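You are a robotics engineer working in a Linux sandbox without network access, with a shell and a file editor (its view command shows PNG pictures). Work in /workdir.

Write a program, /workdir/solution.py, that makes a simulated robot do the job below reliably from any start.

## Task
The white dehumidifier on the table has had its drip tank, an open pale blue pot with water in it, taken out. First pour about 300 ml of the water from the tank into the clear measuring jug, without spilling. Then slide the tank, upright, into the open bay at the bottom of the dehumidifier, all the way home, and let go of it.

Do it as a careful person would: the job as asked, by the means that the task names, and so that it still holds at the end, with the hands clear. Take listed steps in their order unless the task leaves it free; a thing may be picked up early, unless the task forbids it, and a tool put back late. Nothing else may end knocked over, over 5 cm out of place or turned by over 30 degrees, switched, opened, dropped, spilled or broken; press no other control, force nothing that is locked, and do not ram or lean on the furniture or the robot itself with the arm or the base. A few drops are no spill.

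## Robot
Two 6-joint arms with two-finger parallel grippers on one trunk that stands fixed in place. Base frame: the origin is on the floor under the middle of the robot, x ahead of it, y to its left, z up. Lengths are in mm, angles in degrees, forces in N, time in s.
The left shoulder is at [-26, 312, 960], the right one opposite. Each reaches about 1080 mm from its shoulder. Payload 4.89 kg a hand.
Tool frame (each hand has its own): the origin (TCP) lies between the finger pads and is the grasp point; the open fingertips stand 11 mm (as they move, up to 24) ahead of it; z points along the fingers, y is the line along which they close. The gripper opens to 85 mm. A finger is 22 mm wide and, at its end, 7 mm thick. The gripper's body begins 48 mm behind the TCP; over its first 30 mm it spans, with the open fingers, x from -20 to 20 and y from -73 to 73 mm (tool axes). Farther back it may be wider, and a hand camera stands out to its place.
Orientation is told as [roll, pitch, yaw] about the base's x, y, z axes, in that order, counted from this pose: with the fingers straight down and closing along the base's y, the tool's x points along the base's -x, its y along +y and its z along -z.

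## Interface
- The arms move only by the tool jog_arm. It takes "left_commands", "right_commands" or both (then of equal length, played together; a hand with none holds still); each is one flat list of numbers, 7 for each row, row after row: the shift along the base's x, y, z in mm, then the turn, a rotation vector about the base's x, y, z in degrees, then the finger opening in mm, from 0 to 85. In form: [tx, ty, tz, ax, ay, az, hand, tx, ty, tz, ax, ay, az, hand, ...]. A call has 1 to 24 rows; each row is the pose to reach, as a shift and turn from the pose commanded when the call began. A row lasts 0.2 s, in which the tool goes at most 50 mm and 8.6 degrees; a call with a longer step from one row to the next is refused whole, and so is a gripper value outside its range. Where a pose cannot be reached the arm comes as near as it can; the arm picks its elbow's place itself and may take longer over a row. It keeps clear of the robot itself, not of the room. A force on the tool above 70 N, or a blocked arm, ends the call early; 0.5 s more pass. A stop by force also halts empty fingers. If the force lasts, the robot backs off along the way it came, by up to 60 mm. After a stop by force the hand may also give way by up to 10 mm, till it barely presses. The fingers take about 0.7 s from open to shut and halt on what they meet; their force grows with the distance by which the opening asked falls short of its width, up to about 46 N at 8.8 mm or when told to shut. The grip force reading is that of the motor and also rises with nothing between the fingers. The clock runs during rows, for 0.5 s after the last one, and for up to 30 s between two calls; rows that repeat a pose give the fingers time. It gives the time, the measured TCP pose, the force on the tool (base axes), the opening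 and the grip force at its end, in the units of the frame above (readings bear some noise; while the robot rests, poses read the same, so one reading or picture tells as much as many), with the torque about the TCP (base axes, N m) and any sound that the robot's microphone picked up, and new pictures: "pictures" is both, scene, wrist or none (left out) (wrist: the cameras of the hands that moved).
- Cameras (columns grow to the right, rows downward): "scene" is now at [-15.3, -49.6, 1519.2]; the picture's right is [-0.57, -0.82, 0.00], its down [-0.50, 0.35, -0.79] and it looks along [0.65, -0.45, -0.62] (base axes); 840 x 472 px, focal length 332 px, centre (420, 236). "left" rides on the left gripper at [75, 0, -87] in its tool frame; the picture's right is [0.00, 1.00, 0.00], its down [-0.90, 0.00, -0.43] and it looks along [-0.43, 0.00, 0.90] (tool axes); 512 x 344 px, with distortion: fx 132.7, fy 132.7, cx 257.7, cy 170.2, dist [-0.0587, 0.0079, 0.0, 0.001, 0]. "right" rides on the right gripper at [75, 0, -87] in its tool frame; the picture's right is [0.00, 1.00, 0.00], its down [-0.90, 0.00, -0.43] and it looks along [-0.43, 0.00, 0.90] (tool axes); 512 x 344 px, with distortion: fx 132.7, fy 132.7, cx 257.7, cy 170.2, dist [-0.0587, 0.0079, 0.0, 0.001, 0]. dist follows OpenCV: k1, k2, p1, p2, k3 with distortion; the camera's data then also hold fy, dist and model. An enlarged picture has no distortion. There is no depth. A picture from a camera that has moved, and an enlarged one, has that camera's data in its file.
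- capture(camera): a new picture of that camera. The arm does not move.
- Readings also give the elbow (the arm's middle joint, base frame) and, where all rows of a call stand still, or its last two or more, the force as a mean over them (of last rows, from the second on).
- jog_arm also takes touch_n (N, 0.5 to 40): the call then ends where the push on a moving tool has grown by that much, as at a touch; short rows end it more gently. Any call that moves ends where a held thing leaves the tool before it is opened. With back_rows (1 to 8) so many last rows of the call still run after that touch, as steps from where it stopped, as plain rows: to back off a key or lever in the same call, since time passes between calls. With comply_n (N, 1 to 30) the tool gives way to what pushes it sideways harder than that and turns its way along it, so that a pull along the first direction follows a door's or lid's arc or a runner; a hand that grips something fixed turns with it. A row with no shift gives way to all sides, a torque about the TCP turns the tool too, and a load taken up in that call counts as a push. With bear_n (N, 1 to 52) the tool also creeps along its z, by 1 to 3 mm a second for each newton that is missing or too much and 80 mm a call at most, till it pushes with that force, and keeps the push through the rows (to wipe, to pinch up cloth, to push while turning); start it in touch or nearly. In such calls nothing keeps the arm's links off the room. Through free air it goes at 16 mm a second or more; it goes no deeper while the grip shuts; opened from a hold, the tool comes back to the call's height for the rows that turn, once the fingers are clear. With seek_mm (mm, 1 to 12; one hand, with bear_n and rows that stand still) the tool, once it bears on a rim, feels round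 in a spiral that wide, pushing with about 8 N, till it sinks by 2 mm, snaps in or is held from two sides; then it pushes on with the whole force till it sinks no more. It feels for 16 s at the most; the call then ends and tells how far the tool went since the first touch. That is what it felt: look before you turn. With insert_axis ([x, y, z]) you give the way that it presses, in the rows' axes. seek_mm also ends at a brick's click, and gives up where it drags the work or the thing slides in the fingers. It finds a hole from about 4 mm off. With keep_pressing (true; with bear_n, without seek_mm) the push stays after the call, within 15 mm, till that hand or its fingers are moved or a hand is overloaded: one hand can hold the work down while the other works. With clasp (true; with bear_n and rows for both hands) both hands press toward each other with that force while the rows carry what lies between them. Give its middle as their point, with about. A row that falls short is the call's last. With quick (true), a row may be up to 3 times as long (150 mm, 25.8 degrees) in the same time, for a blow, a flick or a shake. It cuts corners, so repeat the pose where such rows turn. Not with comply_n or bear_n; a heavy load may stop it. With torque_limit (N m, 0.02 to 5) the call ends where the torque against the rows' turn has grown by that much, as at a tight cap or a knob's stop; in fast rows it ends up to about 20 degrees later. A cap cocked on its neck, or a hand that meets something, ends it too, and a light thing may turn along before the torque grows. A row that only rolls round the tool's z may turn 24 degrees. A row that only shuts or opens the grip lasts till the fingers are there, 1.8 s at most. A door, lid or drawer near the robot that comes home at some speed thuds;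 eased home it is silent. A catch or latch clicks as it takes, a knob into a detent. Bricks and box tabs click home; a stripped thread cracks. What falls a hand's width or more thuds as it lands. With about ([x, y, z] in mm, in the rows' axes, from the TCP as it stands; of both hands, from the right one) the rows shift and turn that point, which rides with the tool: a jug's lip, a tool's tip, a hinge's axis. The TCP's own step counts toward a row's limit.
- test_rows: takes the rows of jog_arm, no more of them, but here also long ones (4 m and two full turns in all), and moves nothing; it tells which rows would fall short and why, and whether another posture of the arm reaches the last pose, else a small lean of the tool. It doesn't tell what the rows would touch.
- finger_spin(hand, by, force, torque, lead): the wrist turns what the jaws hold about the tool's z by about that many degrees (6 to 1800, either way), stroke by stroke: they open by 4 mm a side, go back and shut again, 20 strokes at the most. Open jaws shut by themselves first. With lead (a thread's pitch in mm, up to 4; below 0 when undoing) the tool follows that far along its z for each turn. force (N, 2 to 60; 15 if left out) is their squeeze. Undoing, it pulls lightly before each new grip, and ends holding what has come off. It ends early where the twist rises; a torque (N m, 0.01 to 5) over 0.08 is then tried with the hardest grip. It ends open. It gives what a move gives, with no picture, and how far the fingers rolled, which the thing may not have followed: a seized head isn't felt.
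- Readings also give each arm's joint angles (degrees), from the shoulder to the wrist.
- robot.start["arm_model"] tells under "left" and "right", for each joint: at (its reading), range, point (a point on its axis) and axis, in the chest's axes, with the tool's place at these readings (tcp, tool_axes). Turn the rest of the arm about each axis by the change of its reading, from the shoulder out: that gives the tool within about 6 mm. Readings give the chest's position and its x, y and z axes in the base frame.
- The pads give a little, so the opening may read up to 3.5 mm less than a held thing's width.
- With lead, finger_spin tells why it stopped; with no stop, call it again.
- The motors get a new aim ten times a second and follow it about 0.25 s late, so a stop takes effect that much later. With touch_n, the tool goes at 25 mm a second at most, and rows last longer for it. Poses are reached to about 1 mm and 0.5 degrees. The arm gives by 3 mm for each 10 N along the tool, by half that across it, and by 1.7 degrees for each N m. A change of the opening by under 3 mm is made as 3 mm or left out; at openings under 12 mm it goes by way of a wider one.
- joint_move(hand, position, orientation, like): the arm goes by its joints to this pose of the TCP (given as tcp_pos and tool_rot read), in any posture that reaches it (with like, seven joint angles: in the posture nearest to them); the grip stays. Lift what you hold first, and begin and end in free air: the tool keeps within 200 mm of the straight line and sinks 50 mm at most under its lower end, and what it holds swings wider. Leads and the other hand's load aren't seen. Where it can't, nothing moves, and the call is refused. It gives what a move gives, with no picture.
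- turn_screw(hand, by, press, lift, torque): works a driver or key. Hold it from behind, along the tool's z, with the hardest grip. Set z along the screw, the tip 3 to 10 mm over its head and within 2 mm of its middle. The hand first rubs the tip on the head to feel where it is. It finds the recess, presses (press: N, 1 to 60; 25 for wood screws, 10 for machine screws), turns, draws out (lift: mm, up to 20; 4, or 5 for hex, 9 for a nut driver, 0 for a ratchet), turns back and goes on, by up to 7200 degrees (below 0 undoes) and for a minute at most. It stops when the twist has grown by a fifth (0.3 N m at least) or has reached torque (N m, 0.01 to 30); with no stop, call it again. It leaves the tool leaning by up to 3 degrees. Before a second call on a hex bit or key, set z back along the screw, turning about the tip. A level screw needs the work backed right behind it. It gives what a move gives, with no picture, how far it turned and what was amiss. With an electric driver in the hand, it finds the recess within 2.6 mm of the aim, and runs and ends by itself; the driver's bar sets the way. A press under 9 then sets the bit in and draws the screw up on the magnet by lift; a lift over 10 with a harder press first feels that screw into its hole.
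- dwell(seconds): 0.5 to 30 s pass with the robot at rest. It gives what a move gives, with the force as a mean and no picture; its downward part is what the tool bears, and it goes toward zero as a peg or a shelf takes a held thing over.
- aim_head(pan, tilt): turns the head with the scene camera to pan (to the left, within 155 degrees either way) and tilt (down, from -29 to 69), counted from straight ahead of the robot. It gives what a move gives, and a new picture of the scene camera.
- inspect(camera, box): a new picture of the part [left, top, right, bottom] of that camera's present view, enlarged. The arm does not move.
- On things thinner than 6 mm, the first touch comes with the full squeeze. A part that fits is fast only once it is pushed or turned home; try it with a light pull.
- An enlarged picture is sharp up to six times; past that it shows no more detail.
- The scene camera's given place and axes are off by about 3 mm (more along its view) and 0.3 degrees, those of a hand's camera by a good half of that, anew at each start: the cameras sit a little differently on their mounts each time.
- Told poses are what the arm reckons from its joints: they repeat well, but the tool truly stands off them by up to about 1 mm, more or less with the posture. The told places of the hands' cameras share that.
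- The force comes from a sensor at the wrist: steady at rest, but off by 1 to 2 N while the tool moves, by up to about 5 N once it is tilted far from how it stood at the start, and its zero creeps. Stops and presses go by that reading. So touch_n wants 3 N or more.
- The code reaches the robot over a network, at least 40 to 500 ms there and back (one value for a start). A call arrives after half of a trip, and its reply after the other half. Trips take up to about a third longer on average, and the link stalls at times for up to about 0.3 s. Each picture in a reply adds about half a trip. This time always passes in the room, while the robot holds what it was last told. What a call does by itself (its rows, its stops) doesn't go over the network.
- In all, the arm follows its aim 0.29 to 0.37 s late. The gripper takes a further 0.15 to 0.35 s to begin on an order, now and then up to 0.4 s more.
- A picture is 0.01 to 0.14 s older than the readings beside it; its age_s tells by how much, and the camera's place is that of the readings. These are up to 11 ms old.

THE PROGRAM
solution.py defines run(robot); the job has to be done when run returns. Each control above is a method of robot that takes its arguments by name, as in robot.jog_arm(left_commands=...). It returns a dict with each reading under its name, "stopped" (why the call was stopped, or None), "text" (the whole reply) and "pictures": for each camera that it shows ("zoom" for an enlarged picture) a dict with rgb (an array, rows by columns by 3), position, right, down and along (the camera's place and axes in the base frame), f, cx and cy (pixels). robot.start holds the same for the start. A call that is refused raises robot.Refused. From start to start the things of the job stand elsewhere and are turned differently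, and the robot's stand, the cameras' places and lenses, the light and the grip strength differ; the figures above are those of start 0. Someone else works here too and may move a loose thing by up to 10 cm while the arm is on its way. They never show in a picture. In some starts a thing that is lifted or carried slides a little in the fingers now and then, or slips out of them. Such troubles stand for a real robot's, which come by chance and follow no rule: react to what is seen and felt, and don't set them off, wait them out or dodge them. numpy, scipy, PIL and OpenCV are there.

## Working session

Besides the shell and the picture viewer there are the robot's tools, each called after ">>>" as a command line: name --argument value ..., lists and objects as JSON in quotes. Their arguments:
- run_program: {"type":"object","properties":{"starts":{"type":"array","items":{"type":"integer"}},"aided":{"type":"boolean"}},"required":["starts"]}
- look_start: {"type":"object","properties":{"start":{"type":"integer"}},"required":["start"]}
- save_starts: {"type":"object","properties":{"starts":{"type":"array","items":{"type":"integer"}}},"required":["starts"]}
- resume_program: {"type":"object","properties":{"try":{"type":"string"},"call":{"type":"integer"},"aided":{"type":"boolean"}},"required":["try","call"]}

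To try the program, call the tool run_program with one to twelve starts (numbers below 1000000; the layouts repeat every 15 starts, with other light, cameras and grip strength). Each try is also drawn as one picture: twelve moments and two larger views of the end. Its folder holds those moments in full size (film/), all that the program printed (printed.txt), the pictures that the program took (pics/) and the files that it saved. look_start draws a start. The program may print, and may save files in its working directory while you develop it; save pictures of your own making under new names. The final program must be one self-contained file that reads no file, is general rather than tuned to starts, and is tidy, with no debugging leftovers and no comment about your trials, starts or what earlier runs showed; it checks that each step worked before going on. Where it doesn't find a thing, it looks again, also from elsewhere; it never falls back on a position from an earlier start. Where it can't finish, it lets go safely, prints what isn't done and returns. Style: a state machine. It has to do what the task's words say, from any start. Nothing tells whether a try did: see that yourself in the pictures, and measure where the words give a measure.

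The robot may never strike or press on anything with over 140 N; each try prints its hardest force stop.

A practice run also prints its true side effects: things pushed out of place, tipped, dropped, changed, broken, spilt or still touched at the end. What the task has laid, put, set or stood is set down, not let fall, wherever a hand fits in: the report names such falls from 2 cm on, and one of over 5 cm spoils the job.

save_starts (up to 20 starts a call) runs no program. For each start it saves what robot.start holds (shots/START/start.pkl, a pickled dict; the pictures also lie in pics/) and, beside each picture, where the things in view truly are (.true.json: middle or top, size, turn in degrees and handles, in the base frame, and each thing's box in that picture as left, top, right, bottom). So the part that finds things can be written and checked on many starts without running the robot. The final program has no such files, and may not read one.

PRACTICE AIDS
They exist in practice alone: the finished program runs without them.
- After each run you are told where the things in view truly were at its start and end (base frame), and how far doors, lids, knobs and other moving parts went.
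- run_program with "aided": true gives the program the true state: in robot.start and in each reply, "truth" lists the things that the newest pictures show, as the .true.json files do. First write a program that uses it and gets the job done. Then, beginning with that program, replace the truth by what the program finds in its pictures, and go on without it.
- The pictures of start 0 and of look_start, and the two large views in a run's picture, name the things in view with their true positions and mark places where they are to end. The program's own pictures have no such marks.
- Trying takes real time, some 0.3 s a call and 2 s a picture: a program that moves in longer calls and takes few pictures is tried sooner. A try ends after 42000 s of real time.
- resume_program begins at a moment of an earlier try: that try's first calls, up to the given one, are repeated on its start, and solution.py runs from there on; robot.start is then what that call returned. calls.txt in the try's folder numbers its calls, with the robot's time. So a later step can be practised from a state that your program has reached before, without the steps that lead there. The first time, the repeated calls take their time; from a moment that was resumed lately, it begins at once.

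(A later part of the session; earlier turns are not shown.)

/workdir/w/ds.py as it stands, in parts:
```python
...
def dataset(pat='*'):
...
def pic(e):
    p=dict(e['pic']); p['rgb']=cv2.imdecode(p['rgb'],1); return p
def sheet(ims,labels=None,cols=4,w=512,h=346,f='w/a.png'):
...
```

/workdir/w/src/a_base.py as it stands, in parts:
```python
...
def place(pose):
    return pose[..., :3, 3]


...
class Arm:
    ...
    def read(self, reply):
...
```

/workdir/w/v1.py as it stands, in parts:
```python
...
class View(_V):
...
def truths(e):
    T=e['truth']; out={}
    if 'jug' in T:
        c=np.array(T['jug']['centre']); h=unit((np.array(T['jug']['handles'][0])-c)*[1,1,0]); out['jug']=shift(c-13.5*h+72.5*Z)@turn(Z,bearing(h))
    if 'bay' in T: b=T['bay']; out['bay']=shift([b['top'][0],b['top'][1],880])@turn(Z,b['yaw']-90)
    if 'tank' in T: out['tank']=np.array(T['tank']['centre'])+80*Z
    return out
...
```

```bash
cd /workdir; cat w/src/c_view.py w/src/d_find.py
```

```text
# ------------------------------------------------------------------------------------ vision

FAINT = {"light": 0.05, "warm": 0.04}      # steps in a channel that are hardly more than grain


class View:
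    """A picture with its camera. Its channels are the log of brightness and the log of red over blue."""

    def __init__(self, picture):
        self.eye = np.array(picture["position"], float)
        self.axes = np.stack([picture["right"], picture["down"], picture["along"]], 1)
        self.focal = np.array([picture["f"], picture.get("fy", picture["f"])])
        self.centre = np.array([picture["cx"], picture["cy"]])
        self.bend = picture.get("dist", np.zeros(5))
        logs = np.log(np.asarray(picture["rgb"], np.float32) + 12)
        light, warm = logs.mean(2), logs[..., 0] - logs[..., 2]
        self.size = np.array(light.shape[::-1], float)
        self.channels = {"light": light, "warm": warm - np.median(warm[light >= np.median(light)])}
        self.slopes = {}

    def project(self, points):
        """Pixel columns and rows of points; those behind the camera land far outside."""
        local = (points - self.eye) @ self.axes
        flat = local[..., :2] / np.maximum(local[..., 2:], 1e-3)
        k1, k2, p1, p2, _ = self.bend
        if k1:
            x, y = np.clip(flat[..., 0], -9, 9), np.clip(flat[..., 1], -9, 9)
            r2 = x * x + y * y
            scale = 1 + k1 * r2 + k2 * r2 * r2
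            flat = vectors(x * scale + 2 * p1 * x * y + p2 * (r2 + 2 * x * x),
                           y * scale + 2 * p2 * x * y + p1 * (r2 + 2 * y * y))
        return flat * self.focal + self.centre - 0.5

    @staticmethod
    def sample(image, pixels):
        pixels = np.clip(pixels, -9, 9999).astype(np.float32)
        return cv2.remap(image, pixels, None, cv2.INTER_LINEAR)

    def values(self, channel, points):
        return self.sample(self.channels[channel], self.project(points))

    def steps(self, channel, blur, lines):
        """For each stroke of each line, how clearly the channel rises from its left to its right: -1 to 1."""
        if (channel, blur) not in self.slopes:
            smooth = cv2.GaussianBlur(self.channels[channel], (0, 0), blur)
            slope = np.dstack(np.gradient(smooth)[::-1]) * np.float32(2.5 * blur)
            strongest = cv2.dilate(length(slope), np.ones((2 * int(blur + 1.5) + 1,) * 2))
            self.slopes[channel, blur] = slope / (strongest[..., None] + FAINT[channel])
        pixels = self.project(lines)
        way = unit(np.diff(pixels, axis=-2))
        slope = self.sample(self.slopes[channel, blur], (pixels[:, 1:] + pixels[:, :-1]) / 2)
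        return way[..., 0] * slope[..., 1] - way[..., 1] * slope[..., 0]

    def blur_for(self, mm, target):
        """The blur, in pixels, that spreads an edge at the target by about this much."""
        pixels = mm * self.focal[0] / length(target - self.eye)
        return max(1.0, round(float(pixels) * 2) / 2)


class Camera:
    """The camera on one hand."""

    def __init__(self, robot, arm):
        self.robot, self.arm = robot, arm
        self.first, self.first_pose = View(robot.start["pictures"][arm.name]), arm.pose

    def wide(self):
        return View(self.robot.capture(camera=self.arm.name)["pictures"][self.arm.name])

    def close(self, target, radius):
        """An enlarged picture of the ball of that radius round the target; a wide one if that is as good."""
        first, size = self.first, self.first.size
        target = apply(self.first_pose @ np.linalg.inv(self.arm.pose), np.array([target]))[0]
        pixels = first.project(target + radius * np.vstack([np.eye(3), -np.eye(3)]) @ first.axes.T)
        low, high = np.clip(pixels.min(0), 0, size), np.clip(pixels.max(0), 0, size)
        share = max(np.max((high - low) / size), 1 / 6)
        if share > 0.75:
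            return self.wide()
        corner = np.clip((low + high - share * size) / 2, 0, size - share * size)
        box = [int(round(v)) for v in np.append(corner, corner + share * size)]
        return View(self.robot.inspect(camera=self.arm.name, box=box)["pictures"]["zoom"])


def scan(score, trials):
    return np.concatenate([score(part) for part in np.array_split(trials, 1 + len(trials) // 2000)])


def peaks(trials, scores, apart, count):
    """The best trials that lie so far apart from each other."""
    found = []
    while len(found) < count and len(trials):
        found.append(trials[np.argmax(scores)])
        far = length((trials - found[-1])[:, :3]) > apart
        trials, scores = trials[far], scores[far]
    return found


def best_of(fits):
    """The best of some pairs of a place and how well it fits."""
    return max(fits, key=lambda fit: fit[1], default=(None, 0.0))


def climb(score, start, spread, rounds=9):
    """The parameters near start that score best, found by a cloud of trials that closes in on them."""
    random = np.random.default_rng(0)
    mean, cloud = np.array(start, float), np.diag(np.array(spread, float))
    for _ in range(rounds):
        trials = mean + random.normal(size=(160, len(cloud))) @ cloud
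        best = trials[np.argsort(-score(trials))[:20]]
        mean, cloud = best.mean(0), (best - mean) / np.sqrt(len(best))
    return mean


def match(view, blur, parts):
    """The share of an outline that the picture bears out. A part is a channel, a weight and lines."""
    found = total = 0.0
    for channel, weight, lines in parts:
        strokes = length(np.diff(lines, axis=-2)) * abs(weight)
        steps = view.steps(channel, blur, lines)
        found = found + (strokes * (steps if weight > 0 else np.abs(steps))).sum(-1)
        total = total + strokes.sum(-1)
    return found / total


def vessel_lines(poses, eye, rim, foot, height):
    """The outline of a round open vessel, anticlockwise as the eye sees it, and the near edge of its rim."""
    eye = apply(np.linalg.inv(poses), eye[None])[:, 0]
    facing = np.degrees(np.arccos(np.clip((rim + eye[:, 2] * (rim - foot) / height) / length(eye[:, :2]), -1, 1)))
    middle, facing = bearing(eye)[:, None], facing[:, None]
    side, across = np.linspace(0, 1, 9)[1:], np.linspace(-1, 1, 13)
    angles = np.hstack([180 + (180 - facing) * np.linspace(-1, 1, 33),
                        facing * np.hstack([-np.ones(8), across[1:], np.ones(8)])])
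    down = np.hstack([np.zeros(33), side, np.ones(12), 1 - side]) * (facing > 0)
    outline = heading(middle + angles) * (rim + down * (foot - rim))[..., None] - height * down[..., None] * Z
    return apply(poses, outline), apply(poses, heading(middle + facing * across) * rim)


def tank_match(views, poses, mm):
    scores = []
    for view in views:
        outline, near = vessel_lines(poses, view.eye, TANK_RIM, TANK_FOOT, TANK_HEIGHT)
        blur = view.blur_for(mm, np.median(place(poses), 0))
        scores.append(match(view, blur, [("warm", 1, outline), ("light", -0.3, near)]))
    return np.mean(scores, 0)


def is_pale_blue(view, rims):
    probes = np.vstack([ring(40, -25, 4), ring(40, -125, 4)])
    blue = -view.values("warm", rims[:, None] + probes)
    return np.mean((blue > 0.12) & (blue < 0.58), 1) > 0.8


def spot_tank(view):
    """The likeliest place within reach of something with the tank's colour and shape, and how well it fits."""
    rims = vectors(*combinations(np.arange(-200, 1300, 16.0), np.arange(-1400, 1400, 16.0), np.arange(800, 1250, 30.0)))
    rims = rims[scan(lambda part: view.values("warm", part[:, None] - 70 * Z)[:, 0], rims) < -0.12]
    rims = rims[scan(lambda part: is_pale_blue(view, part), rims)] if len(rims) else rims
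    if not len(rims):
        return None, 0.0
    scores = scan(lambda part: tank_match([view], shift(part), 0), rims)
    return best_of(fit_tank([view], rim, 15, 15) for rim in peaks(rims, scores, 150, 3))


def pick_out_tank(view, rims):
    """The tank's rim near the best of the given places, at that place's height, and how well it fits."""
    scores = scan(lambda part: tank_match([view], shift(part), 4), rims)
    return best_of(fit_tank([view], rim, 6) for rim in peaks(rims, scores, 40, 3))


def fit_tank(views, rim, doubt, rise=0.0):
    """The rim of the upright tank near the given place, and how well it fits; rise is the doubt in height."""
    spread = np.array([doubt, doubt, rise])
    for mm in (doubt / 3, 1):
        rim = climb(lambda trials: tank_match(views, shift(trials), mm), rim, spread)
        spread = spread / 3
    return rim, tank_match(views, shift(rim[None]), 2.5)[0]


def circle_on_front(out, aside, up, radius):
    angles = np.linspace(0, 2 * np.pi, 21)
    return vectors(out, aside + radius * np.cos(angles), up + radius * np.sin(angles))


def line_on_front(out, *corners):
    pieces = [np.linspace(a, b, 2 + int(length(np.subtract(a, b)) / 25)) for a, b in zip(corners, corners[1:])]
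    points = np.vstack([pieces[0]] + [piece[1:] for piece in pieces[1:]])
    return vectors(out, *points.T)


# Edges on the dehumidifier's front, each with its weight and with its darker side on the left.
CASE_EDGES = [
    (1.2, circle_on_front(97.5, -70, 390, 70.5)),                                           # fan grille
    (2.0, line_on_front(85, (59, 440), (120, 440), (120, 471), (59, 471), (59, 440))),      # display
    (1.0, circle_on_front(94, 90, 363, 18)),                                                # dial
    (1.0, line_on_front(84, (150, 247), (-150, 247))),                                      # bay's ceiling
    (0.7, line_on_front(80, (160, 12), (-160, 12))),                                        # foot
] + [(-0.6, line_on_front(84, (aside, 245), (aside, 40))) for aside in (-168, -156, 156, 168)]    # bay's walls


def standing(trials):
    """Upright poses from rows of x, y, z and yaw."""
    return shift(trials[..., :3]) @ turn(Z, trials[..., 3])


def case_match(views, poses, mm, edges=CASE_EDGES):
    parts = [("light", weight, apply(poses, line)) for weight, line in edges]
    middle = np.median(place(poses), 0) + 250 * Z
    return np.mean([match(view, view.blur_for(mm, middle), parts) for view in views], 0)


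def spot_case(views, tank):
    """The likeliest pose of the bay, on the same table as the tank, and how well it fits."""
    steps = np.arange(-800, 800, 14.0)
    x, y = combinations(tank[0] + steps, tank[1] + steps)
    grilles = vectors(x, y, tank[2] - TANK_HEIGHT + 390)
    darkness = np.max([np.median(view.channels["light"]) - view.values("light", grilles[:, None] + 25 * np.outer(
        np.linspace(-2, 2, 9), Z)).mean(1) for view in views], 0)
    grilles = grilles[darkness > 0]
    index, yaw = combinations(np.arange(len(grilles)), np.arange(-78, 79, 6.0))
    yaw = yaw + bearing(views[0].eye - grilles[index])
    trials = np.column_stack([place(shift(grilles[index]) @ turn(Z, yaw) @ shift([-97.5, 70, -390])), yaw])
    scores = scan(lambda part: case_match(views, standing(part), 9, CASE_EDGES[:1]), trials)
    trials = trials[np.argsort(-scores)[:8000]]
    scores = scan(lambda part: case_match(views, standing(part), 7), trials)
    return best_of(fit_case(views, standing(trial), 12) for trial in peaks(trials, scores, 25, 6))


def fit_case(views, bay, doubt):
    """The pose of the bay near the given one, and how well it fits."""
    state, spread = np.append(place(bay), bearing(bay[:3, 0])), doubt * np.array([1, 1, 0.6, 0.3])
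    for mm in (doubt / 2, 1.5):
        state = climb(lambda trials: case_match(views, standing(trials), mm), state, spread)
        spread = spread / 3
    return standing(state), case_match(views, standing(state[None]), 2)[0]


def jug_match(views, poses, mm):
    """The jug is clear, but what lies behind its wall looks darker, and darker still behind two walls."""
    scores = []
    for view in views:
        outline, near = vessel_lines(poses, view.eye, JUG_RIM, JUG_FOOT, JUG_HEIGHT)
        blur = view.blur_for(mm, np.median(place(poses), 0))
        scores.append(match(view, blur, [("light", 1, outline), ("light", -0.5, near)]))
    return np.mean(scores, 0)


def spot_jug(views, around, reach):
    """The likeliest places of the jug's rim within reach of a place at that height, likeliest first."""
    steps = np.arange(-reach, reach + 1, 5.0)
    rims = around + vectors(*combinations(steps, steps), 0)
    scores = scan(lambda part: jug_match(views, shift(part), 3), rims)
    return sorted((fit_jug(views, rim) for rim in peaks(rims, scores, 30, 5)), key=lambda found: -found[1])


def fit_jug(views, rim):
    """The jug's rim near the given place, and how well it fits."""
    rim = climb(lambda trials: jug_match(views, shift(trials), 1), rim, [3, 3, 0], rounds=6)
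    return rim, jug_match(views, shift(rim[None]), 1.5)[0]


def jug_volume(level):
    """How much (ml) the jug holds with the water's surface this high over the table."""
    return WANTED_ML + 8.3 * (level - 42.6) + 0.012 * (level - 42.6) ** 2


def fit_water(view, rim, ml, doubt):
    """How much the jug seems to hold, near the amount expected, and how well that fits. Water is dark and blue."""
    levels = np.arange(5.0, JUG_HEIGHT)
    level = np.interp(ml, jug_volume(levels), levels)

    def score(trials, mm):
        poses = shift(vectors(trials[:, 0], trials[:, 1], rim[2] - JUG_HEIGHT + trials[:, 2]))
        poses[:, 2, 2] = trials[:, 2] / level
        outline, near = vessel_lines(poses, view.eye, JUG_FOOT + 0.076 * level, JUG_FOOT, level)
        parts = [("light", 1, outline), ("warm", 1, outline), ("light", -1, near)]
        return match(view, view.blur_for(mm, rim), parts)

    state, spread = np.append(rim[:2], level), np.array([4, 4, doubt / 8.3])
    for mm in (2.0, 0.7):
        state = climb(lambda trials: score(trials, mm), state, spread)
        spread = spread / 3
    return jug_volume(state[2]), score(state[None], 1)[0]


def fit_held(view, tank):
    """How far the held tank seems to have slid down between the pads from the given pose."""
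    pads = shift((TANK_RIM - 1) * X - 22 * Z)
    rim = ring(TANK_RIM - 0.5, 0, 72)[2:-1]
    column, row = (view.project(apply(tank, rim[1:])) - view.centre).T
    beside_fingers = row < 0.62 * np.maximum(0, np.abs(column) - 22)

    def score(trials, blur):
        slide, roll, yaw = trials.T
        poses = tank @ pads @ shift(-slide[:, None] * Z) @ turn(X, roll) @ turn(Z, yaw) @ np.linalg.inv(pads)
        return view.steps("warm", blur, apply(poses, rim))[:, beside_fingers].mean(1) - (slide / 70) ** 2

    state, spread = np.zeros(3), np.array([6.0, 6, 4])
    for blur in (5.0, 2.0, 1.0):
        state = climb(lambda trials: score(trials, blur), state, spread)
        spread = spread / 2.5
    return state[0]
```

```bash
cd /workdir; cat w/src/z_dev2.py; cat w/v1.py; cat w/ed.py; ls; ls data w runs 2>/dev/null | head -100
```

```text
import pickle,time
np.set_printoptions(precision=1,suppress=True,linewidth=200)
KEYS={'dehumidifier tank':'tank','measuring jug':'jug'}
class Spy:
    def __init__(s,robot):
        s.r=robot; s.start=robot.start; s.Refused=robot.Refused; s.T={}; s.n=0; s.job=None; s.tag=''; s.data=[]; s.log=[]; s.rel=None; s.weighed=None; s.take(robot.start,'start')
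    def take(s,r,name):
        s.time=r.get('time',getattr(s,'time',0)); s.text=r.get('text','')
        new={KEYS.get(t['name'],'bay' if t['name'].endswith('bay') else t['name']):t for t in r.get('truth',[])}
        held=s.job and s.job.hold is not None
        for k in ('tank','jug'):
            if k in new and k in s.T:
                d=np.array(new[k]['centre'])-s.T[k]['centre']
                if length(d)>6 and not(k=='tank' and (held or s.tag=='push')): print(f'!! c{s.n} {s.tag} t={s.time} {k} moved',d,'tilt',new[k]['tilt'])
        s.T.update({k:v for k,v in new.items() if k in('tank','jug','bay')})
        if held and 'tank' in new:
            a=s.job.arm; 'time' in r and a.read(r); P=s.job.tank_pose; rel=(np.array(new['tank']['centre'])-place(P))@P[:3,:3]+80*Z
            if s.rel is None or length(rel-s.rel)>4: print(f'~~ c{s.n} {s.tag} t={s.time}',rel,'tilt',new['tank']['tilt'],round(float(tilt_of(P))),'op',a.opening); s.rel=rel
        elif not held: s.rel=None
        extra={k:v for k,v in r.items() if not k.startswith(('left_','right_','chest','head','truth','pictures','text','time','stopped','arm_model')) and 'allow a turn' not in k and k!='taken' and 'of its own' not in k}
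        if extra or (r.get('stopped') and 'as much as was asked' not in r['stopped']): print(f'.. c{s.n} {s.tag} t={s.time}',extra,(r.get('stopped') or '')[:90])
        for cam,p in (r.get('pictures') or {}).items():
            q=dict(p); q['rgb']=cv2.imencode('.png',np.asarray(p['rgb']))[1]; j=s.job
            s.data.append(dict(tag=s.tag,cam=cam,n=s.n,pic=q,truth=dict(s.T),hold=j and j.hold,arm=j and j.arm and j.arm.name,joints=j and {a.name:(a.joints,a.opening,a.pose) for a in j.arms},room=j and (j.room.tank,j.room.jug,j.room.bay),poured=j and j.poured,weighed=s.weighed))
    def __getattr__(s,name):
        def call(**kw):
            t0=time.time(); r=getattr(s.r,name)(**kw); s.n+=1; s.log.append(f"{s.n} {s.tag} {name} t={r.get('time')} real={time.time()-t0:.1f} {r.get('stopped') and r['stopped'][:50]} {s.job.arm and r.get(s.job.arm.name+'_force')}"); s.take(r,name); return r
        return call
FITS=[]; QUIET=('survey','find_bay','find_jug','push')
def logged(name):
    f=globals()[name]
    def g(*a,**k):
        r=f(*a,**k); FITS.append((name,r)); return r
    globals()[name]=g
for n in 'fit_held fit_water'.split(): logged(n)
def qlog(name):
    f=globals()[name]; depth=[0]
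    def g(*a,**k):
        DEPTH[0]+=1
        try: r=f(*a,**k)
        finally: DEPTH[0]-=1
        if not DEPTH[0]: FITS.append((name,[q for _,q in r[:2]] if name=='spot_jug' else r[1]))
        return r
    globals()[name]=g
DEPTH=[0]
for n in 'spot_tank fit_tank pick_out_tank spot_case fit_case spot_jug'.split(): qlog(n)
class Dev(Job):
    def __init__(s,robot):
        Job.__init__(s,robot)
        for name in 'survey find_bay find_jug find_tank pick measure pour enter_bay push recover give_up'.split(): setattr(s,name,s.traced(name))
    def traced(s,name):
        f=getattr(s,name)
        def g():
            s.robot.tag=name; FITS.clear()
            try: return f()
            except Trouble as t:
                if 'fell short' in str(t): print(s.arm.joints,s.arm.load)
                raise
            finally: s.report(name)
        g.__name__=name; return g
    def report(s,name):
        T=s.robot.T; room=s.room; out=[f'c{s.robot.n} t{s.robot.time:.0f} {name}']+[f"{n.split('_')[0][0]}{n.split('_')[-1][0]}"+'/'.join(f'{v:.2f}'.rstrip('0').lstrip('0') for v in np.ravel(r)) for n,r in FITS]
        if 'bay' in T: b=T['bay']; B=shift([b['top'][0],b['top'][1],880])@turn(Z,b['yaw']-90)
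        if name=='find_bay' and 'bay' in T and room.bay is not None: out+=['err',(place(room.bay)-place(B))@B[:3,:3],round(wrap(bearing(room.bay[:3,0])-bearing(B[:3,0])),1)]
        if name in('find_jug',) and 'jug' in T and room.jug is not None:
            c=np.array(T['jug']['centre']); h=unit((np.array(T['jug']['handles'][0])-c)*[1,1,0]); out+=['err',room.jug-(c-13.5*h+72.5*Z)]
        if name in('find_tank','enter_bay','push','recover') and 'tank' in T and 'bay' in T:
            c=np.array(T['tank']['centre'])+80*Z; out+=['at',(c-place(B))@B[:3,:3],'err',(room.tank-c)@B[:3,:3]]
        if name in('pick','measure'): out+=[f'w{s.water:.0f} p{s.poured:.0f} lag{s.lag:.1f}']
        if name=='pour' and s.last_pour: out+=[f'tilt{s.last_pour[0]:.1f}']
        line=' '.join(map(str,out)); s.robot.log.append(line)
        if name not in QUIET: print(line)
    def tip(s,start,end,pace):
        if DRY and pace<10 or DRY and start>0: start,end=min(start,s.ready),min(end,s.ready)
        elif start==0: s.ready=end
        Job.tip(s,start,end,pace)
    def take_stock(s,weighed,rim):
        if DRY: s.poured=300; s.last_pour=None
        else: s.robot.tag='level'; s.robot.weighed=weighed; Job.take_stock(s,weighed,rim); s.robot.tag='measure'; FITS.append(('w_d',round(weighed)))
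def run(robot):
    spy=Spy(robot); job=Dev(spy); spy.job=job
    try: job.run()
    finally: pickle.dump(spy.data,open('data.pkl','wb')); open('log.txt','w').write('\n'.join(spy.log))
exec(open('w/ds.py').read().split("if __name__")[0])
for f in 'a_base b_plan c_view d_find'.split(): exec(compile(open(f'w/src/{f}.py').read(),f,'exec'))
_V=View
class View(_V):
    def __init__(s,p): _V.__init__(s,p); s.rgb=np.asarray(p['rgb'])
def truths(e):
    T=e['truth']; out={}
    if 'jug' in T:
        c=np.array(T['jug']['centre']); h=unit((np.array(T['jug']['handles'][0])-c)*[1,1,0]); out['jug']=shift(c-13.5*h+72.5*Z)@turn(Z,bearing(h))
    if 'bay' in T: b=T['bay']; out['bay']=shift([b['top'][0],b['top'][1],880])@turn(Z,b['yaw']-90)
    if 'tank' in T: out['tank']=np.array(T['tank']['centre'])+80*Z
    return out
def plane(view,pose,ra,rb,s=1.):
    a,b=np.meshgrid(np.arange(ra[0],ra[1],s),np.arange(rb[1],rb[0],-s))
    uv=view.project(apply(pose,vectors(a,b,0).reshape(-1,3))).reshape(a.shape+(2,)).astype(np.float32)
    return cv2.remap(view.rgb,uv[...,0],uv[...,1],cv2.INTER_CUBIC)
def draw(im,view,pts,col=(255,0,0),s=1):
    for p in view.project(np.reshape(pts,(-1,3))):
        x,y=np.round((p+.5)*s-.5).astype(int) if np.abs(p).max()<1e5 else (-1,-1)
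        if 0<=x<im.shape[1] and 0<=y<im.shape[0]: im[y,x]=col
def sub(f,*pairs):
    f='/workdir/w/src/'+f; s=open(f).read()
    for a,b in pairs:
        assert s.count(a)>=1,(f,a)
        s=s.replace(a,b)
    open(f,'w').write(s)
def cut(f,start,end,new):
    f='/workdir/w/src/'+f; s=open(f).read(); a=s.index(start); b=s.index(end,a) if end else len(s)
    open(f,'w').write(s[:a]+new+s[b:])
__pycache__
data
keep
pics
runs
shots
solution.py
start0
w
data:
017_0.pkl
018_1.pkl
018_11.pkl
018_13.pkl
018_14.pkl
018_2.pkl
018_3.pkl
018_4.pkl
018_5.pkl
018_6.pkl
018_7.pkl
018_8.pkl
018_9.pkl
019_100.pkl
019_101.pkl
019_102.pkl
019_103.pkl
019_104.pkl
019_105.pkl
019_106.pkl
019_107.pkl
019_108.pkl
019_109.pkl
019_110.pkl
019_4.pkl
020_120.pkl
020_121.pkl
020_122.pkl
020_123.pkl
020_124.pkl
020_125.pkl
020_126.pkl
020_127.pkl
020_128.pkl
020_129.pkl
020_131.pkl
020_133.pkl

runs:
004_start11
005_start11
006_start11
007_start11
008_start11
009_start11
010_start11
011_start11
012_start11
013_start11
014_start0
014_start1
014_start11
015_start0
016_start0
017_start0
018_start1
018_start11
018_start13
018_start14
018_start2
018_start3
018_start4
018_start5
018_start6
018_start7
018_start8
018_start9
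019_start100
019_start101
019_start102
019_start103
019_start104
019_start105
019_start106
019_start107
019_start108
019_start109
019_start110
019_start4
020_start120
020_start121
020_start122
020_start123
020_start124
020_start125
020_start126
020_start127
020_start128
020_start129
020_start131
020_start133

w:
a.png
b.png
build.sh
ds.py
e1.py
e2.py
```

```bash
cd /workdir; cat w/ds.py; for s in 120 121 124 126; do echo "=== $s"; cat runs/020_start$s/printed.txt | cut -c1-200; done; ls runs/020_start124
```

```text
import pickle,glob,cv2,numpy as np,sys,time
np.set_printoptions(precision=1,suppress=True,linewidth=200)
def dataset(pat='*'):
    out={}
    for f in sorted(glob.glob(f'data/{pat}.pkl'),key=lambda f:(f.split('_')[0],int(f.split('_')[1][:-4]))):
        d=out[f[5:-4]]=pickle.load(open(f,'rb')); last=None
        for e in d:
            if 'jug' in e['truth'] and 'measuring' not in e['truth']['jug']['name']:
                e['truth'].pop('jug')
                if last: e['truth']['jug']=last
            last=e['truth'].get('jug',last)
    return out
def pic(e):
    p=dict(e['pic']); p['rgb']=cv2.imdecode(p['rgb'],1); return p
def sheet(ims,labels=None,cols=4,w=512,h=346,f='w/a.png'):
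    out=[]
    for k,a in enumerate(ims):
        s=min(w/a.shape[1],h/a.shape[0]); a=cv2.resize(np.ascontiguousarray(a),None,fx=s,fy=s,interpolation=cv2.INTER_AREA if s<1 else cv2.INTER_CUBIC)
        if a.ndim==2: a=np.dstack([a]*3)
        b=np.zeros((h,w,3),np.uint8); b[:a.shape[0],:a.shape[1]]=a[:h,:w]
        if labels: cv2.putText(b,str(labels[k]),(5,16),0,.5,(255,255,0),2)
        out.append(b)
    while len(out)%cols: out.append(np.zeros_like(out[0]))
    cv2.imwrite(f,np.vstack([np.hstack(out[i:i+cols]) for i in range(0,len(out),cols)])[...,::-1])
if __name__=='__main__':
    D=dataset(sys.argv[3] if len(sys.argv)>3 else '*'); ims=[];L=[]
    for k,d in D.items():
        es=[e for e in d if e['tag']==sys.argv[1]]
        if len(sys.argv)>2 and sys.argv[2]!='all': i=int(sys.argv[2]); es=es[i:i+1 or None]
        for e in es: ims.append(pic(e)['rgb']); L.append(f"{k} {e['n']}")
    sheet(ims,L)
=== 120
c19 t32 find_tank pt.72 at [198.   65.1 160. ] err [4.5 1.8 0.2]
~~ c29 pick t=50.3 [ 1.6 -1.3 -0.3] tilt 0 1 op 6.8
~~ c30 pick t=52.5 [  7.    3.2 -47.5] tilt 4 1 op 3.6
c34 t60 pick ft.73 fh9.22 w458 p0 lag1.5
c45 t89 measure sj.39/.27 fh7.2 w458 p0 lag1.5
~~ c47 pour t=101.5 [  1.7   2.4 -43.4] tilt 28 27 op 3.2
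~~ c48 pour t=104.9 [ -2.4   2.  -40.2] tilt 51 52 op 2.8
c49 t105 pour fh26.51
pour: the tank has slid in the fingers
~~ c50 recover t=106.2 [ -2.3   1.3 -18.5] tilt 51 53 op 2.8
~~ c51 recover t=110.2 [  0.2   2.8 -21.2] tilt 28 28 op 2.8
~~ c52 recover t=113.8 [  5.4   4.2 -25.9] tilt 4 0 op 3.6
~~ c54 recover t=120.3 [ 18.    5.  -36.5] tilt 12 1 op 4.0
~~ c55 recover t=124.1 [ 37.4   4.2 -48.1] tilt 24 0 op 3.6
~~ c59 recover t=129.4 [ 32.    2.4 -46.9] tilt 21 0 op 3.2
c59 t129 recover at [229.8  48.8 179. ] err [-28.6  16.8 -18.8]
recover: the tank found nothing to stand on
~~ c61 recover t=131.5 [ 38.9   1.  -49.8] tilt 25 0 op 3.2
~~ c62 recover t=133.9 [ 63.1   2.6 -71.2] tilt 0 0 op 0.0
.. c62 recover t=133.9 {} stopped in row 1 (right hand): the held thing left the tool; the commanded pose is now the
c62 t134 recover at [254.6  31.1 160. ] err [-53.3  34.4   0.2]
recover: the right arm was stopped: stopped in row 1 (right hand): the held thing left the tool; the commanded pose is now the measured one
.. c65 recover t=138.3 {'right hand out of reach, approached as far as the arm can': 'row 4 (row 4: joint 3 at its end (1 is at the shoulder); short by 11.0 mm and 0.0 degrees)'} 
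[  5.   61.5   2.   69.3 117.6 -96. ] -0.2
c65 t138 recover at [254.6  31.1 160. ] err [-53.9  34.1   0.2]
recover: the right arm fell short of its aim
c66 t139 recover at [254.6  31.1 160. ] err [-53.9  34.1   0.2]
find_bay: found no free path for the arm
c67 t141 recover at [254.6  31.1 160. ] err [-53.9  34.1   0.2]
find_bay: found no free path for the arm
c68 t142 recover at [254.6  31.1 160. ] err [-53.9  34.1   0.2]
find_bay: found no free path for the arm
c69 t143 recover at [254.6  31.1 160. ] err [-53.9  34.1   0.2]
find_bay: found no free path for the arm
c70 t144 recover at [254.6  31.1 160. ] err [-53.9  34.1   0.2]
find_bay: found no free path for the arm
c71 t146 recover at [254.6  31.1 160. ] err [-53.9  34.1   0.2]
find_bay: found no free path for the arm
c72 t147 recover at [254.6  31.1 160. ] err [-53.9  34.1   0.2]
find_bay: found no free path for the arm
c73 t148 recover at [254.6  31.1 160. ] err [-53.9  34.1   0.2]
find_bay: found no free path for the arm
c74 t149 recover at [254.6  31.1 160. ] err [-53.9  34.1   0.2]
find_bay: found no free path for the arm
c75 t151 give_up
The jug holds about 0 ml.
Not done: pouring 300 ml into the jug.
Not done: sliding the tank home.
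=== 121
c19 t31 find_tank pt.69 at [ 337.3 -102.5  160. ] err [ 1.2  1.1 -1.5]
~~ c29 pick t=51.0 [ 1.6 -1.3  3. ] tilt 0 1 op 8.0
c34 t60 pick ft.71 fh-0.58 w555 p0 lag1.5
c45 t88 measure sj.43/.17 fh1.68 w555 p0 lag1.5
~~ c46 pour t=96.4 [0.5 5.3 2.1] tilt 3 0 op 6.8
c56 t132 pour fh-0.33 tilt71.8
c68 t157 measure sj.4/.18 fw115.17/.6 wd121. fh.79 w434 p121 lag5.3
~~ c79 pour t=200.5 [ 0.2 11.   1.7] tilt 9 0 op 6.1
c79 t200 pour fh-0.62 tilt76.7
c91 t225 measure sj.38/.2 fw254.16/.62 wd258. fh7.04 w297 p258 lag5.1
~~ c94 pour t=239.6 [ 1.  15.5 -3.9] tilt 55 58 op 2.9
c101 t266 pour fh8.29 tilt77.6
c113 t290 measure sj.38/.2 fw253.69/.62 wd273. fh5.19 w282 p273 lag6.0
c117 t305 pour fh11.71
pour: the tank has slid in the fingers
~~ c118 recover t=306.1 [ 0.4 17.9  6.3] tilt 56 59 op 2.9
~~ c119 recover t=310.1 [ 0.5 20.8  1.4] tilt 30 30 op 2.9
c127 t331 recover at [ 356.4 -116.   176. ] err [-17.3  12.5 -17.5]
recover: the tank found nothing to stand on
c135 t348 recover at [ 356.4 -116.   176. ] err [-17.3  12.5 -17.5]
recover: the tank found nothing to stand on
~~ c142 recover t=364.2 [  8.7  39.3 -17.2] tilt 0 0 op 40.1
.. c143 recover t=366.1 {'right hand out of reach, approached as far as the arm can': 'row 5 (row 5: joint 3 at its end (1 is at the shoulder); short by 7.0 mm and 0.0 degrees)'} 
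[ 1.4 61.1  1.9 35.7 96.4 -6.1] -0.5
c143 t366 recover at [ 366.3 -132.9  160. ] err [-26.4  29.7  -1.5]
recover: the right arm fell short of its aim
c144 t367 recover at [ 366.3 -132.9  160. ] err [-26.4  29.7  -1.5]
find_bay: found no free path for the arm
c145 t369 recover at [ 366.3 -132.9  160. ] err [-26.4  29.7  -1.5]
find_bay: found no free path for the arm
c146 t370 recover at [ 366.3 -132.9  160. ] err [-26.4  29.7  -1.5]
find_bay: found no free path for the arm
c147 t371 recover at [ 366.3 -132.9  160. ] err [-26.4  29.7  -1.5]
find_bay: found no free path for the arm
c148 t373 recover at [ 366.3 -132.9  160. ] err [-26.4  29.7  -1.5]
find_bay: found no free path for the arm
c149 t374 recover at [ 366.3 -132.9  160. ] err [-26.4  29.7  -1.5]
find_bay: found no free path for the arm
c150 t375 recover at [ 366.3 -132.9  160. ] err [-26.4  29.7  -1.5]
find_bay: found no free path for the arm
c151 t377 recover at [ 366.3 -132.9  160. ] err [-26.4  29.7  -1.5]
find_bay: found no free path for the arm
c152 t378 recover at [ 366.3 -132.9  160. ] err [-26.4  29.7  -1.5]
find_bay: found no free path for the arm
c153 t379 give_up
The jug holds about 273 ml.
Not done: pouring 300 ml into the jug.
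Not done: sliding the tank home.
=== 124
c19 t32 find_tank pt.71 at [251.7  69.3 160. ] err [1.6 0.9 0.8]
~~ c29 pick t=53.0 [ 2.5 -1.5 -0.5] tilt 0 1 op 6.0
c34 t62 pick ft.77 fh.56 w420 p0 lag1.5
~~ c35 measure t=72.1 [ 2.2  2.6 -1.7] tilt 3 0 op 5.2
~~ c36 measure t=76.0 [-0.1  9.3  0.3] tilt 9 0 op 3.6
c46 t95 measure sj.4/.24 fh2.27 w420 p0 lag1.5
c57 t140 pour fh-1.61 tilt77.4
c69 t164 measure sj.33/.23 fw124.4/.52 wd99. fh2.06 w321 p99 lag6.9
c80 t211 pour fh-1.28 tilt84.0
c92 t235 measure sj.3/.22 fw276.4/.54 wd250. fh3.92 w170 p250 lag6.8
c103 t278 pour fh-1.87 tilt85.6
c115 t302 measure sj.29/.23 fw311.52/.52 wd279. fh.74 w141 p279 lag7.4
c125 t344 pour fh-1.7 tilt86.2
c137 t368 measure sj.28/.22 fw327.79/.49 wd261. fh1.96 w159 p261 lag9.4
c148 t414 pour fh-1.5 tilt88.2
c160 t437 measure sj.28/.21 fw350.79/.5 wd293. fh.98 w127 p293 lag9.2
~~ c167 enter_bay t=458.7 [ 1.9 19.8 -9.8] tilt 0 1 op 40.0
c168 t462 enter_bay fh.94 at [ 60.8  18.4 190. ] err [  6.4 -18.4   0.8]
c174 t479 find_tank pt.7 at [-15.6   0.  190. ] err [ 1.1 -0.1  0.8]
The jug holds about 293 ml.
The tank is home in the bay.
=== 126
c19 t38 find_tank pt.64 at [240.4 -91.9 160. ] err [-1.4  2.3  1.1]
~~ c29 pick t=60.4 [ 0.  -0.7 -0.1] tilt 1 1 op 7.3
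c34 t70 pick ft.54 fh4.89 w451 p0 lag1.5
c45 t101 measure sj.45/.2 fh5.27 w451 p0 lag1.5
c56 t150 pour fh3.24 tilt76.0
c68 t177 measure sj.39/.19 fw152.13/.56 wd181. fh4.52 w271 p181 lag3.4
~~ c73 pour t=196.8 [-0.2  3.2  1.2] tilt 67 69 op 7.3
c78 t222 pour fh2.24 tilt79.9
~~ c82 measure t=236.4 [-0.2  7.2  2.5] tilt 6 0 op 6.7
c90 t249 measure sj.37/.17 fw222.5/.53 wd253. fh2.3 w199 p253 lag4.3
~~ c91 pour t=257.2 [ 0.4 11.7  1.8] tilt 10 0 op 6.4
~~ c92 pour t=261.4 [ 0.3 15.8  1.1] tilt 29 30 op 5.9
c100 t294 pour fh5.65 tilt81.4
c112 t321 measure sj.38/.17 fw226.31/.52 wd260. fh6.59 w191 p260 lag6.2
~~ c118 pour t=346.1 [ 0.3 21.4  0.7] tilt 73 78 op 5.3
c122 t367 pour fh5.37 tilt83.3
c134 t394 measure sj.38/.18 fw237.17/.53 wd266. fh10.06 w185 p266 lag7.8
~~ c145 pour t=442.1 [ 1.7 20.2 -4.1] tilt 20 0 op 2.8
c145 t442 pour fh8.24 tilt85.0
c157 t469 measure sj.38/.2 fw259.42/.49 wd291. fh12.38 w161 p291 lag7.9
~~ c158 enter_bay t=475.9 [-0.4 20.6 -9.9] tilt 17 0 op 2.8
c160 t479 enter_bay fh19.67 at [179.6  22.6 220. ] err [  63.  -119.7  -58.9]
enter_bay: the tank has slid in the fingers
~~ c161 recover t=481.2 [ 0.3 20.8  4.7] tilt 17 0 op 2.8
~~ c166 recover t=496.6 [ 10.5  37.9 -11. ] tilt 0 0 op 40.0
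c167 t500 recover at [242.5 -57.3 160. ] err [ -0.3 -38.8   1.1]
c173 t508 find_tank pt.69 at [242.5 -57.3 160. ] err [-2.1 -2.8 -5.5]
~~ c183 pick t=529.7 [ 0.8 -2.7  7.2] tilt 1 1 op 7.6
c188 t540 pick ft.67 fh-0.25 w136 p291 lag0.0
~~ c190 enter_bay t=545.0 [0.4 0.5 4.4] tilt 3 0 op 7.3
!! c195 enter_bay t=559.9 tank moved [-22.   4.   0.] tilt 0
.. c195 enter_bay t=559.9 {'stops so far': '1, the hardest at 78 N'} stopped in row 9 (right hand): the force on the tool passed its limit at 78 N (the reading
c195 t560 enter_bay fh.5 at [ 57.6  -1.3 190. ] err [-11.4  17.   -5.5]
enter_bay: the right arm was stopped: stopped in row 9 (right hand): the force on the tool passed its limit at 78 N (the readings are from after the stop); the commanded pose is now the measured one
.. c196 recover t=561.3 {'stops so far': '1, the hardest at 78 N'} 
c196 t561 recover at [ 57.6  -1.3 190. ] err [-11.4  17.   -5.5]
!! c197 find_tank t=565.4 tank moved [ -5. -11.   0.] tilt 0
.. c197 find_tank t=565.4 {'stops so far': '1, the hardest at 78 N'} 
The tank is not home yet.
c198 t565 find_tank pt.5 at [ 68.5   3.9 190. ] err [-14.   -0.8  -5.5]
.. c199 push t=567.8 {'stops so far': '1, the hardest at 78 N'} 
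.. c200 push t=570.4 {'stops so far': '1, the hardest at 78 N'} 
.. c201 push t=576.4 {'stops so far': '1, the hardest at 78 N'} stopped in row 21 (right hand): the force on the tool changed by as much as was asked; the
.. c202 push t=579.0 {'stops so far': '1, the hardest at 78 N'} 
.. c203 find_tank t=581.0 {'stops so far': '1, the hardest at 78 N'} 
c204 t581 find_tank pt.48 at [-16.6  11.3 190. ] err [-6.9 -3.2 -5.5]
The jug holds about 291 ml.
The tank is home in the bay.
calls.txt
data.pkl
film
film.png
log.txt
pics
printed.txt
solution.py
```

```bash
cd /workdir; cat > w/l1.py <<'E'
exec(open('w/v1.py').read())
D=dataset('020*'); ims=[];L=[]
for k,d in D.items():
    es=[e for e in d if e['tag']=='level']
    print(k,[round(e['weighed']) for e in es], [pic(e)['rgb'].shape for e in es[:1]], [round(e['pic']['f']) for e in es[:1]], [ (np.array(e['pic']['position'])-place(truths(e)['jug'])+145*Z).round() for e in es[:1]])
    for e in es[-1:]: ims.append(pic(e)['rgb']); L.append(f"{k} {e['weighed']:.0f}")
sheet(ims,L,cols=4)
E
python3 w/l1.py
```

```text
020_120 [] [] [] []
020_121 [121, 258, 273] [(346, 512, 3)] [616] [array([181., 195., 316.])]
020_122 [174, 284, 298] [(346, 512, 3)] [638] [array([138., 253., 319.])]
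020_123 [194, 306] [(346, 512, 3)] [626] [array([ 153., -243.,  316.])]
020_124 [99, 250, 279, 261, 293] [(346, 512, 3)] [630] [array([257.,  81., 318.])]
020_125 [180, 285, 285, 285, 326] [(346, 512, 3)] [632] [array([211., 128., 320.])]
020_126 [181, 253, 260, 266, 291] [(346, 512, 3)] [645] [array([171., 178., 318.])]
020_127 [159, 262, 281, 296, 296] [(346, 512, 3)] [628] [array([225., 142., 315.])]
020_128 [54, 227, 320] [(346, 512, 3)] [622] [array([243., -59., 318.])]
020_129 [176, 302] [(346, 512, 3)] [631] [array([ 64., 238., 318.])]
020_131 [199, 266, 284, 299] [(346, 512, 3)] [633] [array([ -1., 244., 321.])]
020_133 [75, 246, 282, 299] [(346, 512, 3)] [632] [array([-116., -219.,  315.])]
```

View /workdir/w/a.png

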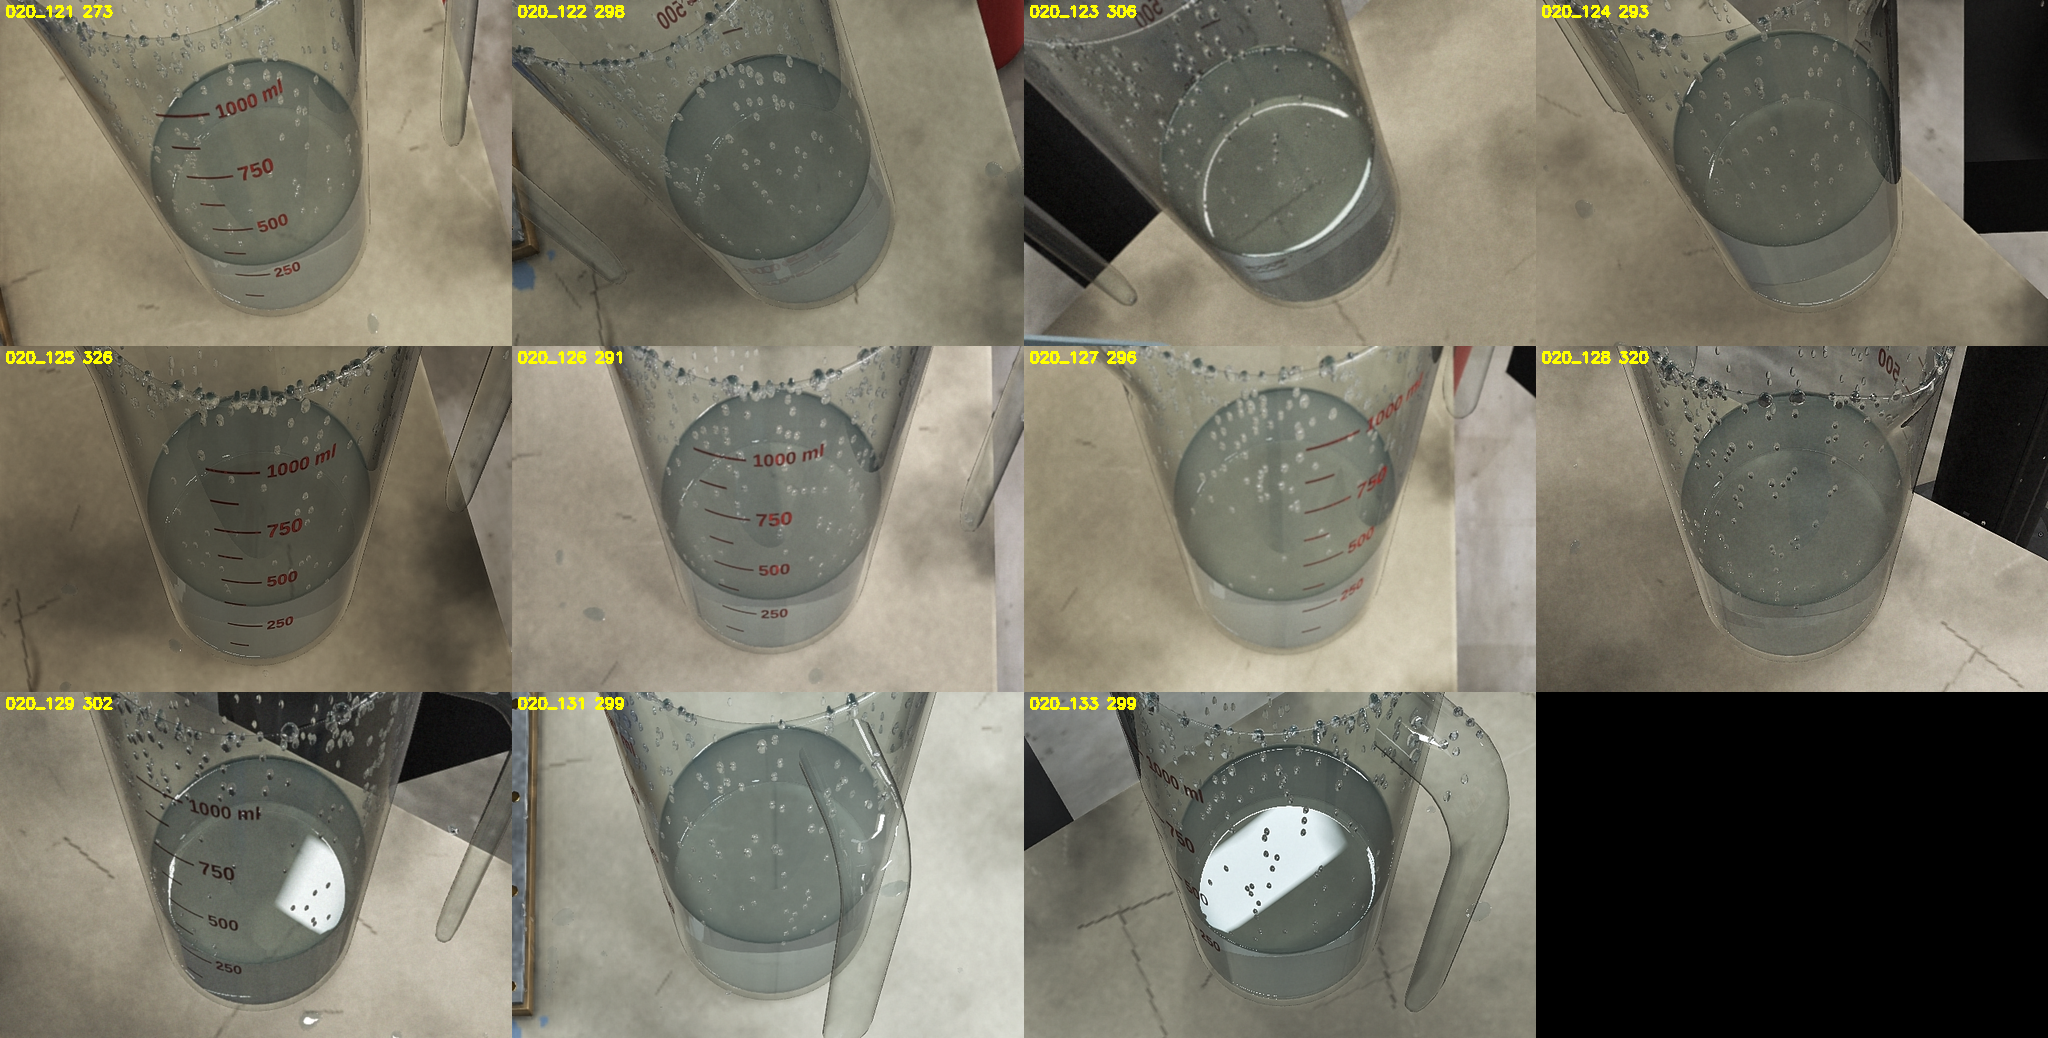

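```bash
cd /workdir; cat > w/l2.py <<'E'
exec(open('w/v1.py').read())
D=dataset('020*'); ims=[];L=[]
for k in ('020_121','020_125','020_127','020_129'):
    e=[e for e in D[k] if e['tag']=='level'][-1]; v=View(pic(e))
    a=v.rgb[170:346,130:400]; ims.append(a); L.append(k)
    for ch,sc in (('warm',500),):
        ims.append(np.clip(128+sc*v.channels[ch][170:346,130:400],0,255).astype(np.uint8)); L.append(ch)
sheet(ims,L,cols=2,w=810,h=528)
E
python3 w/l2.py
```

```text
(no output)
```

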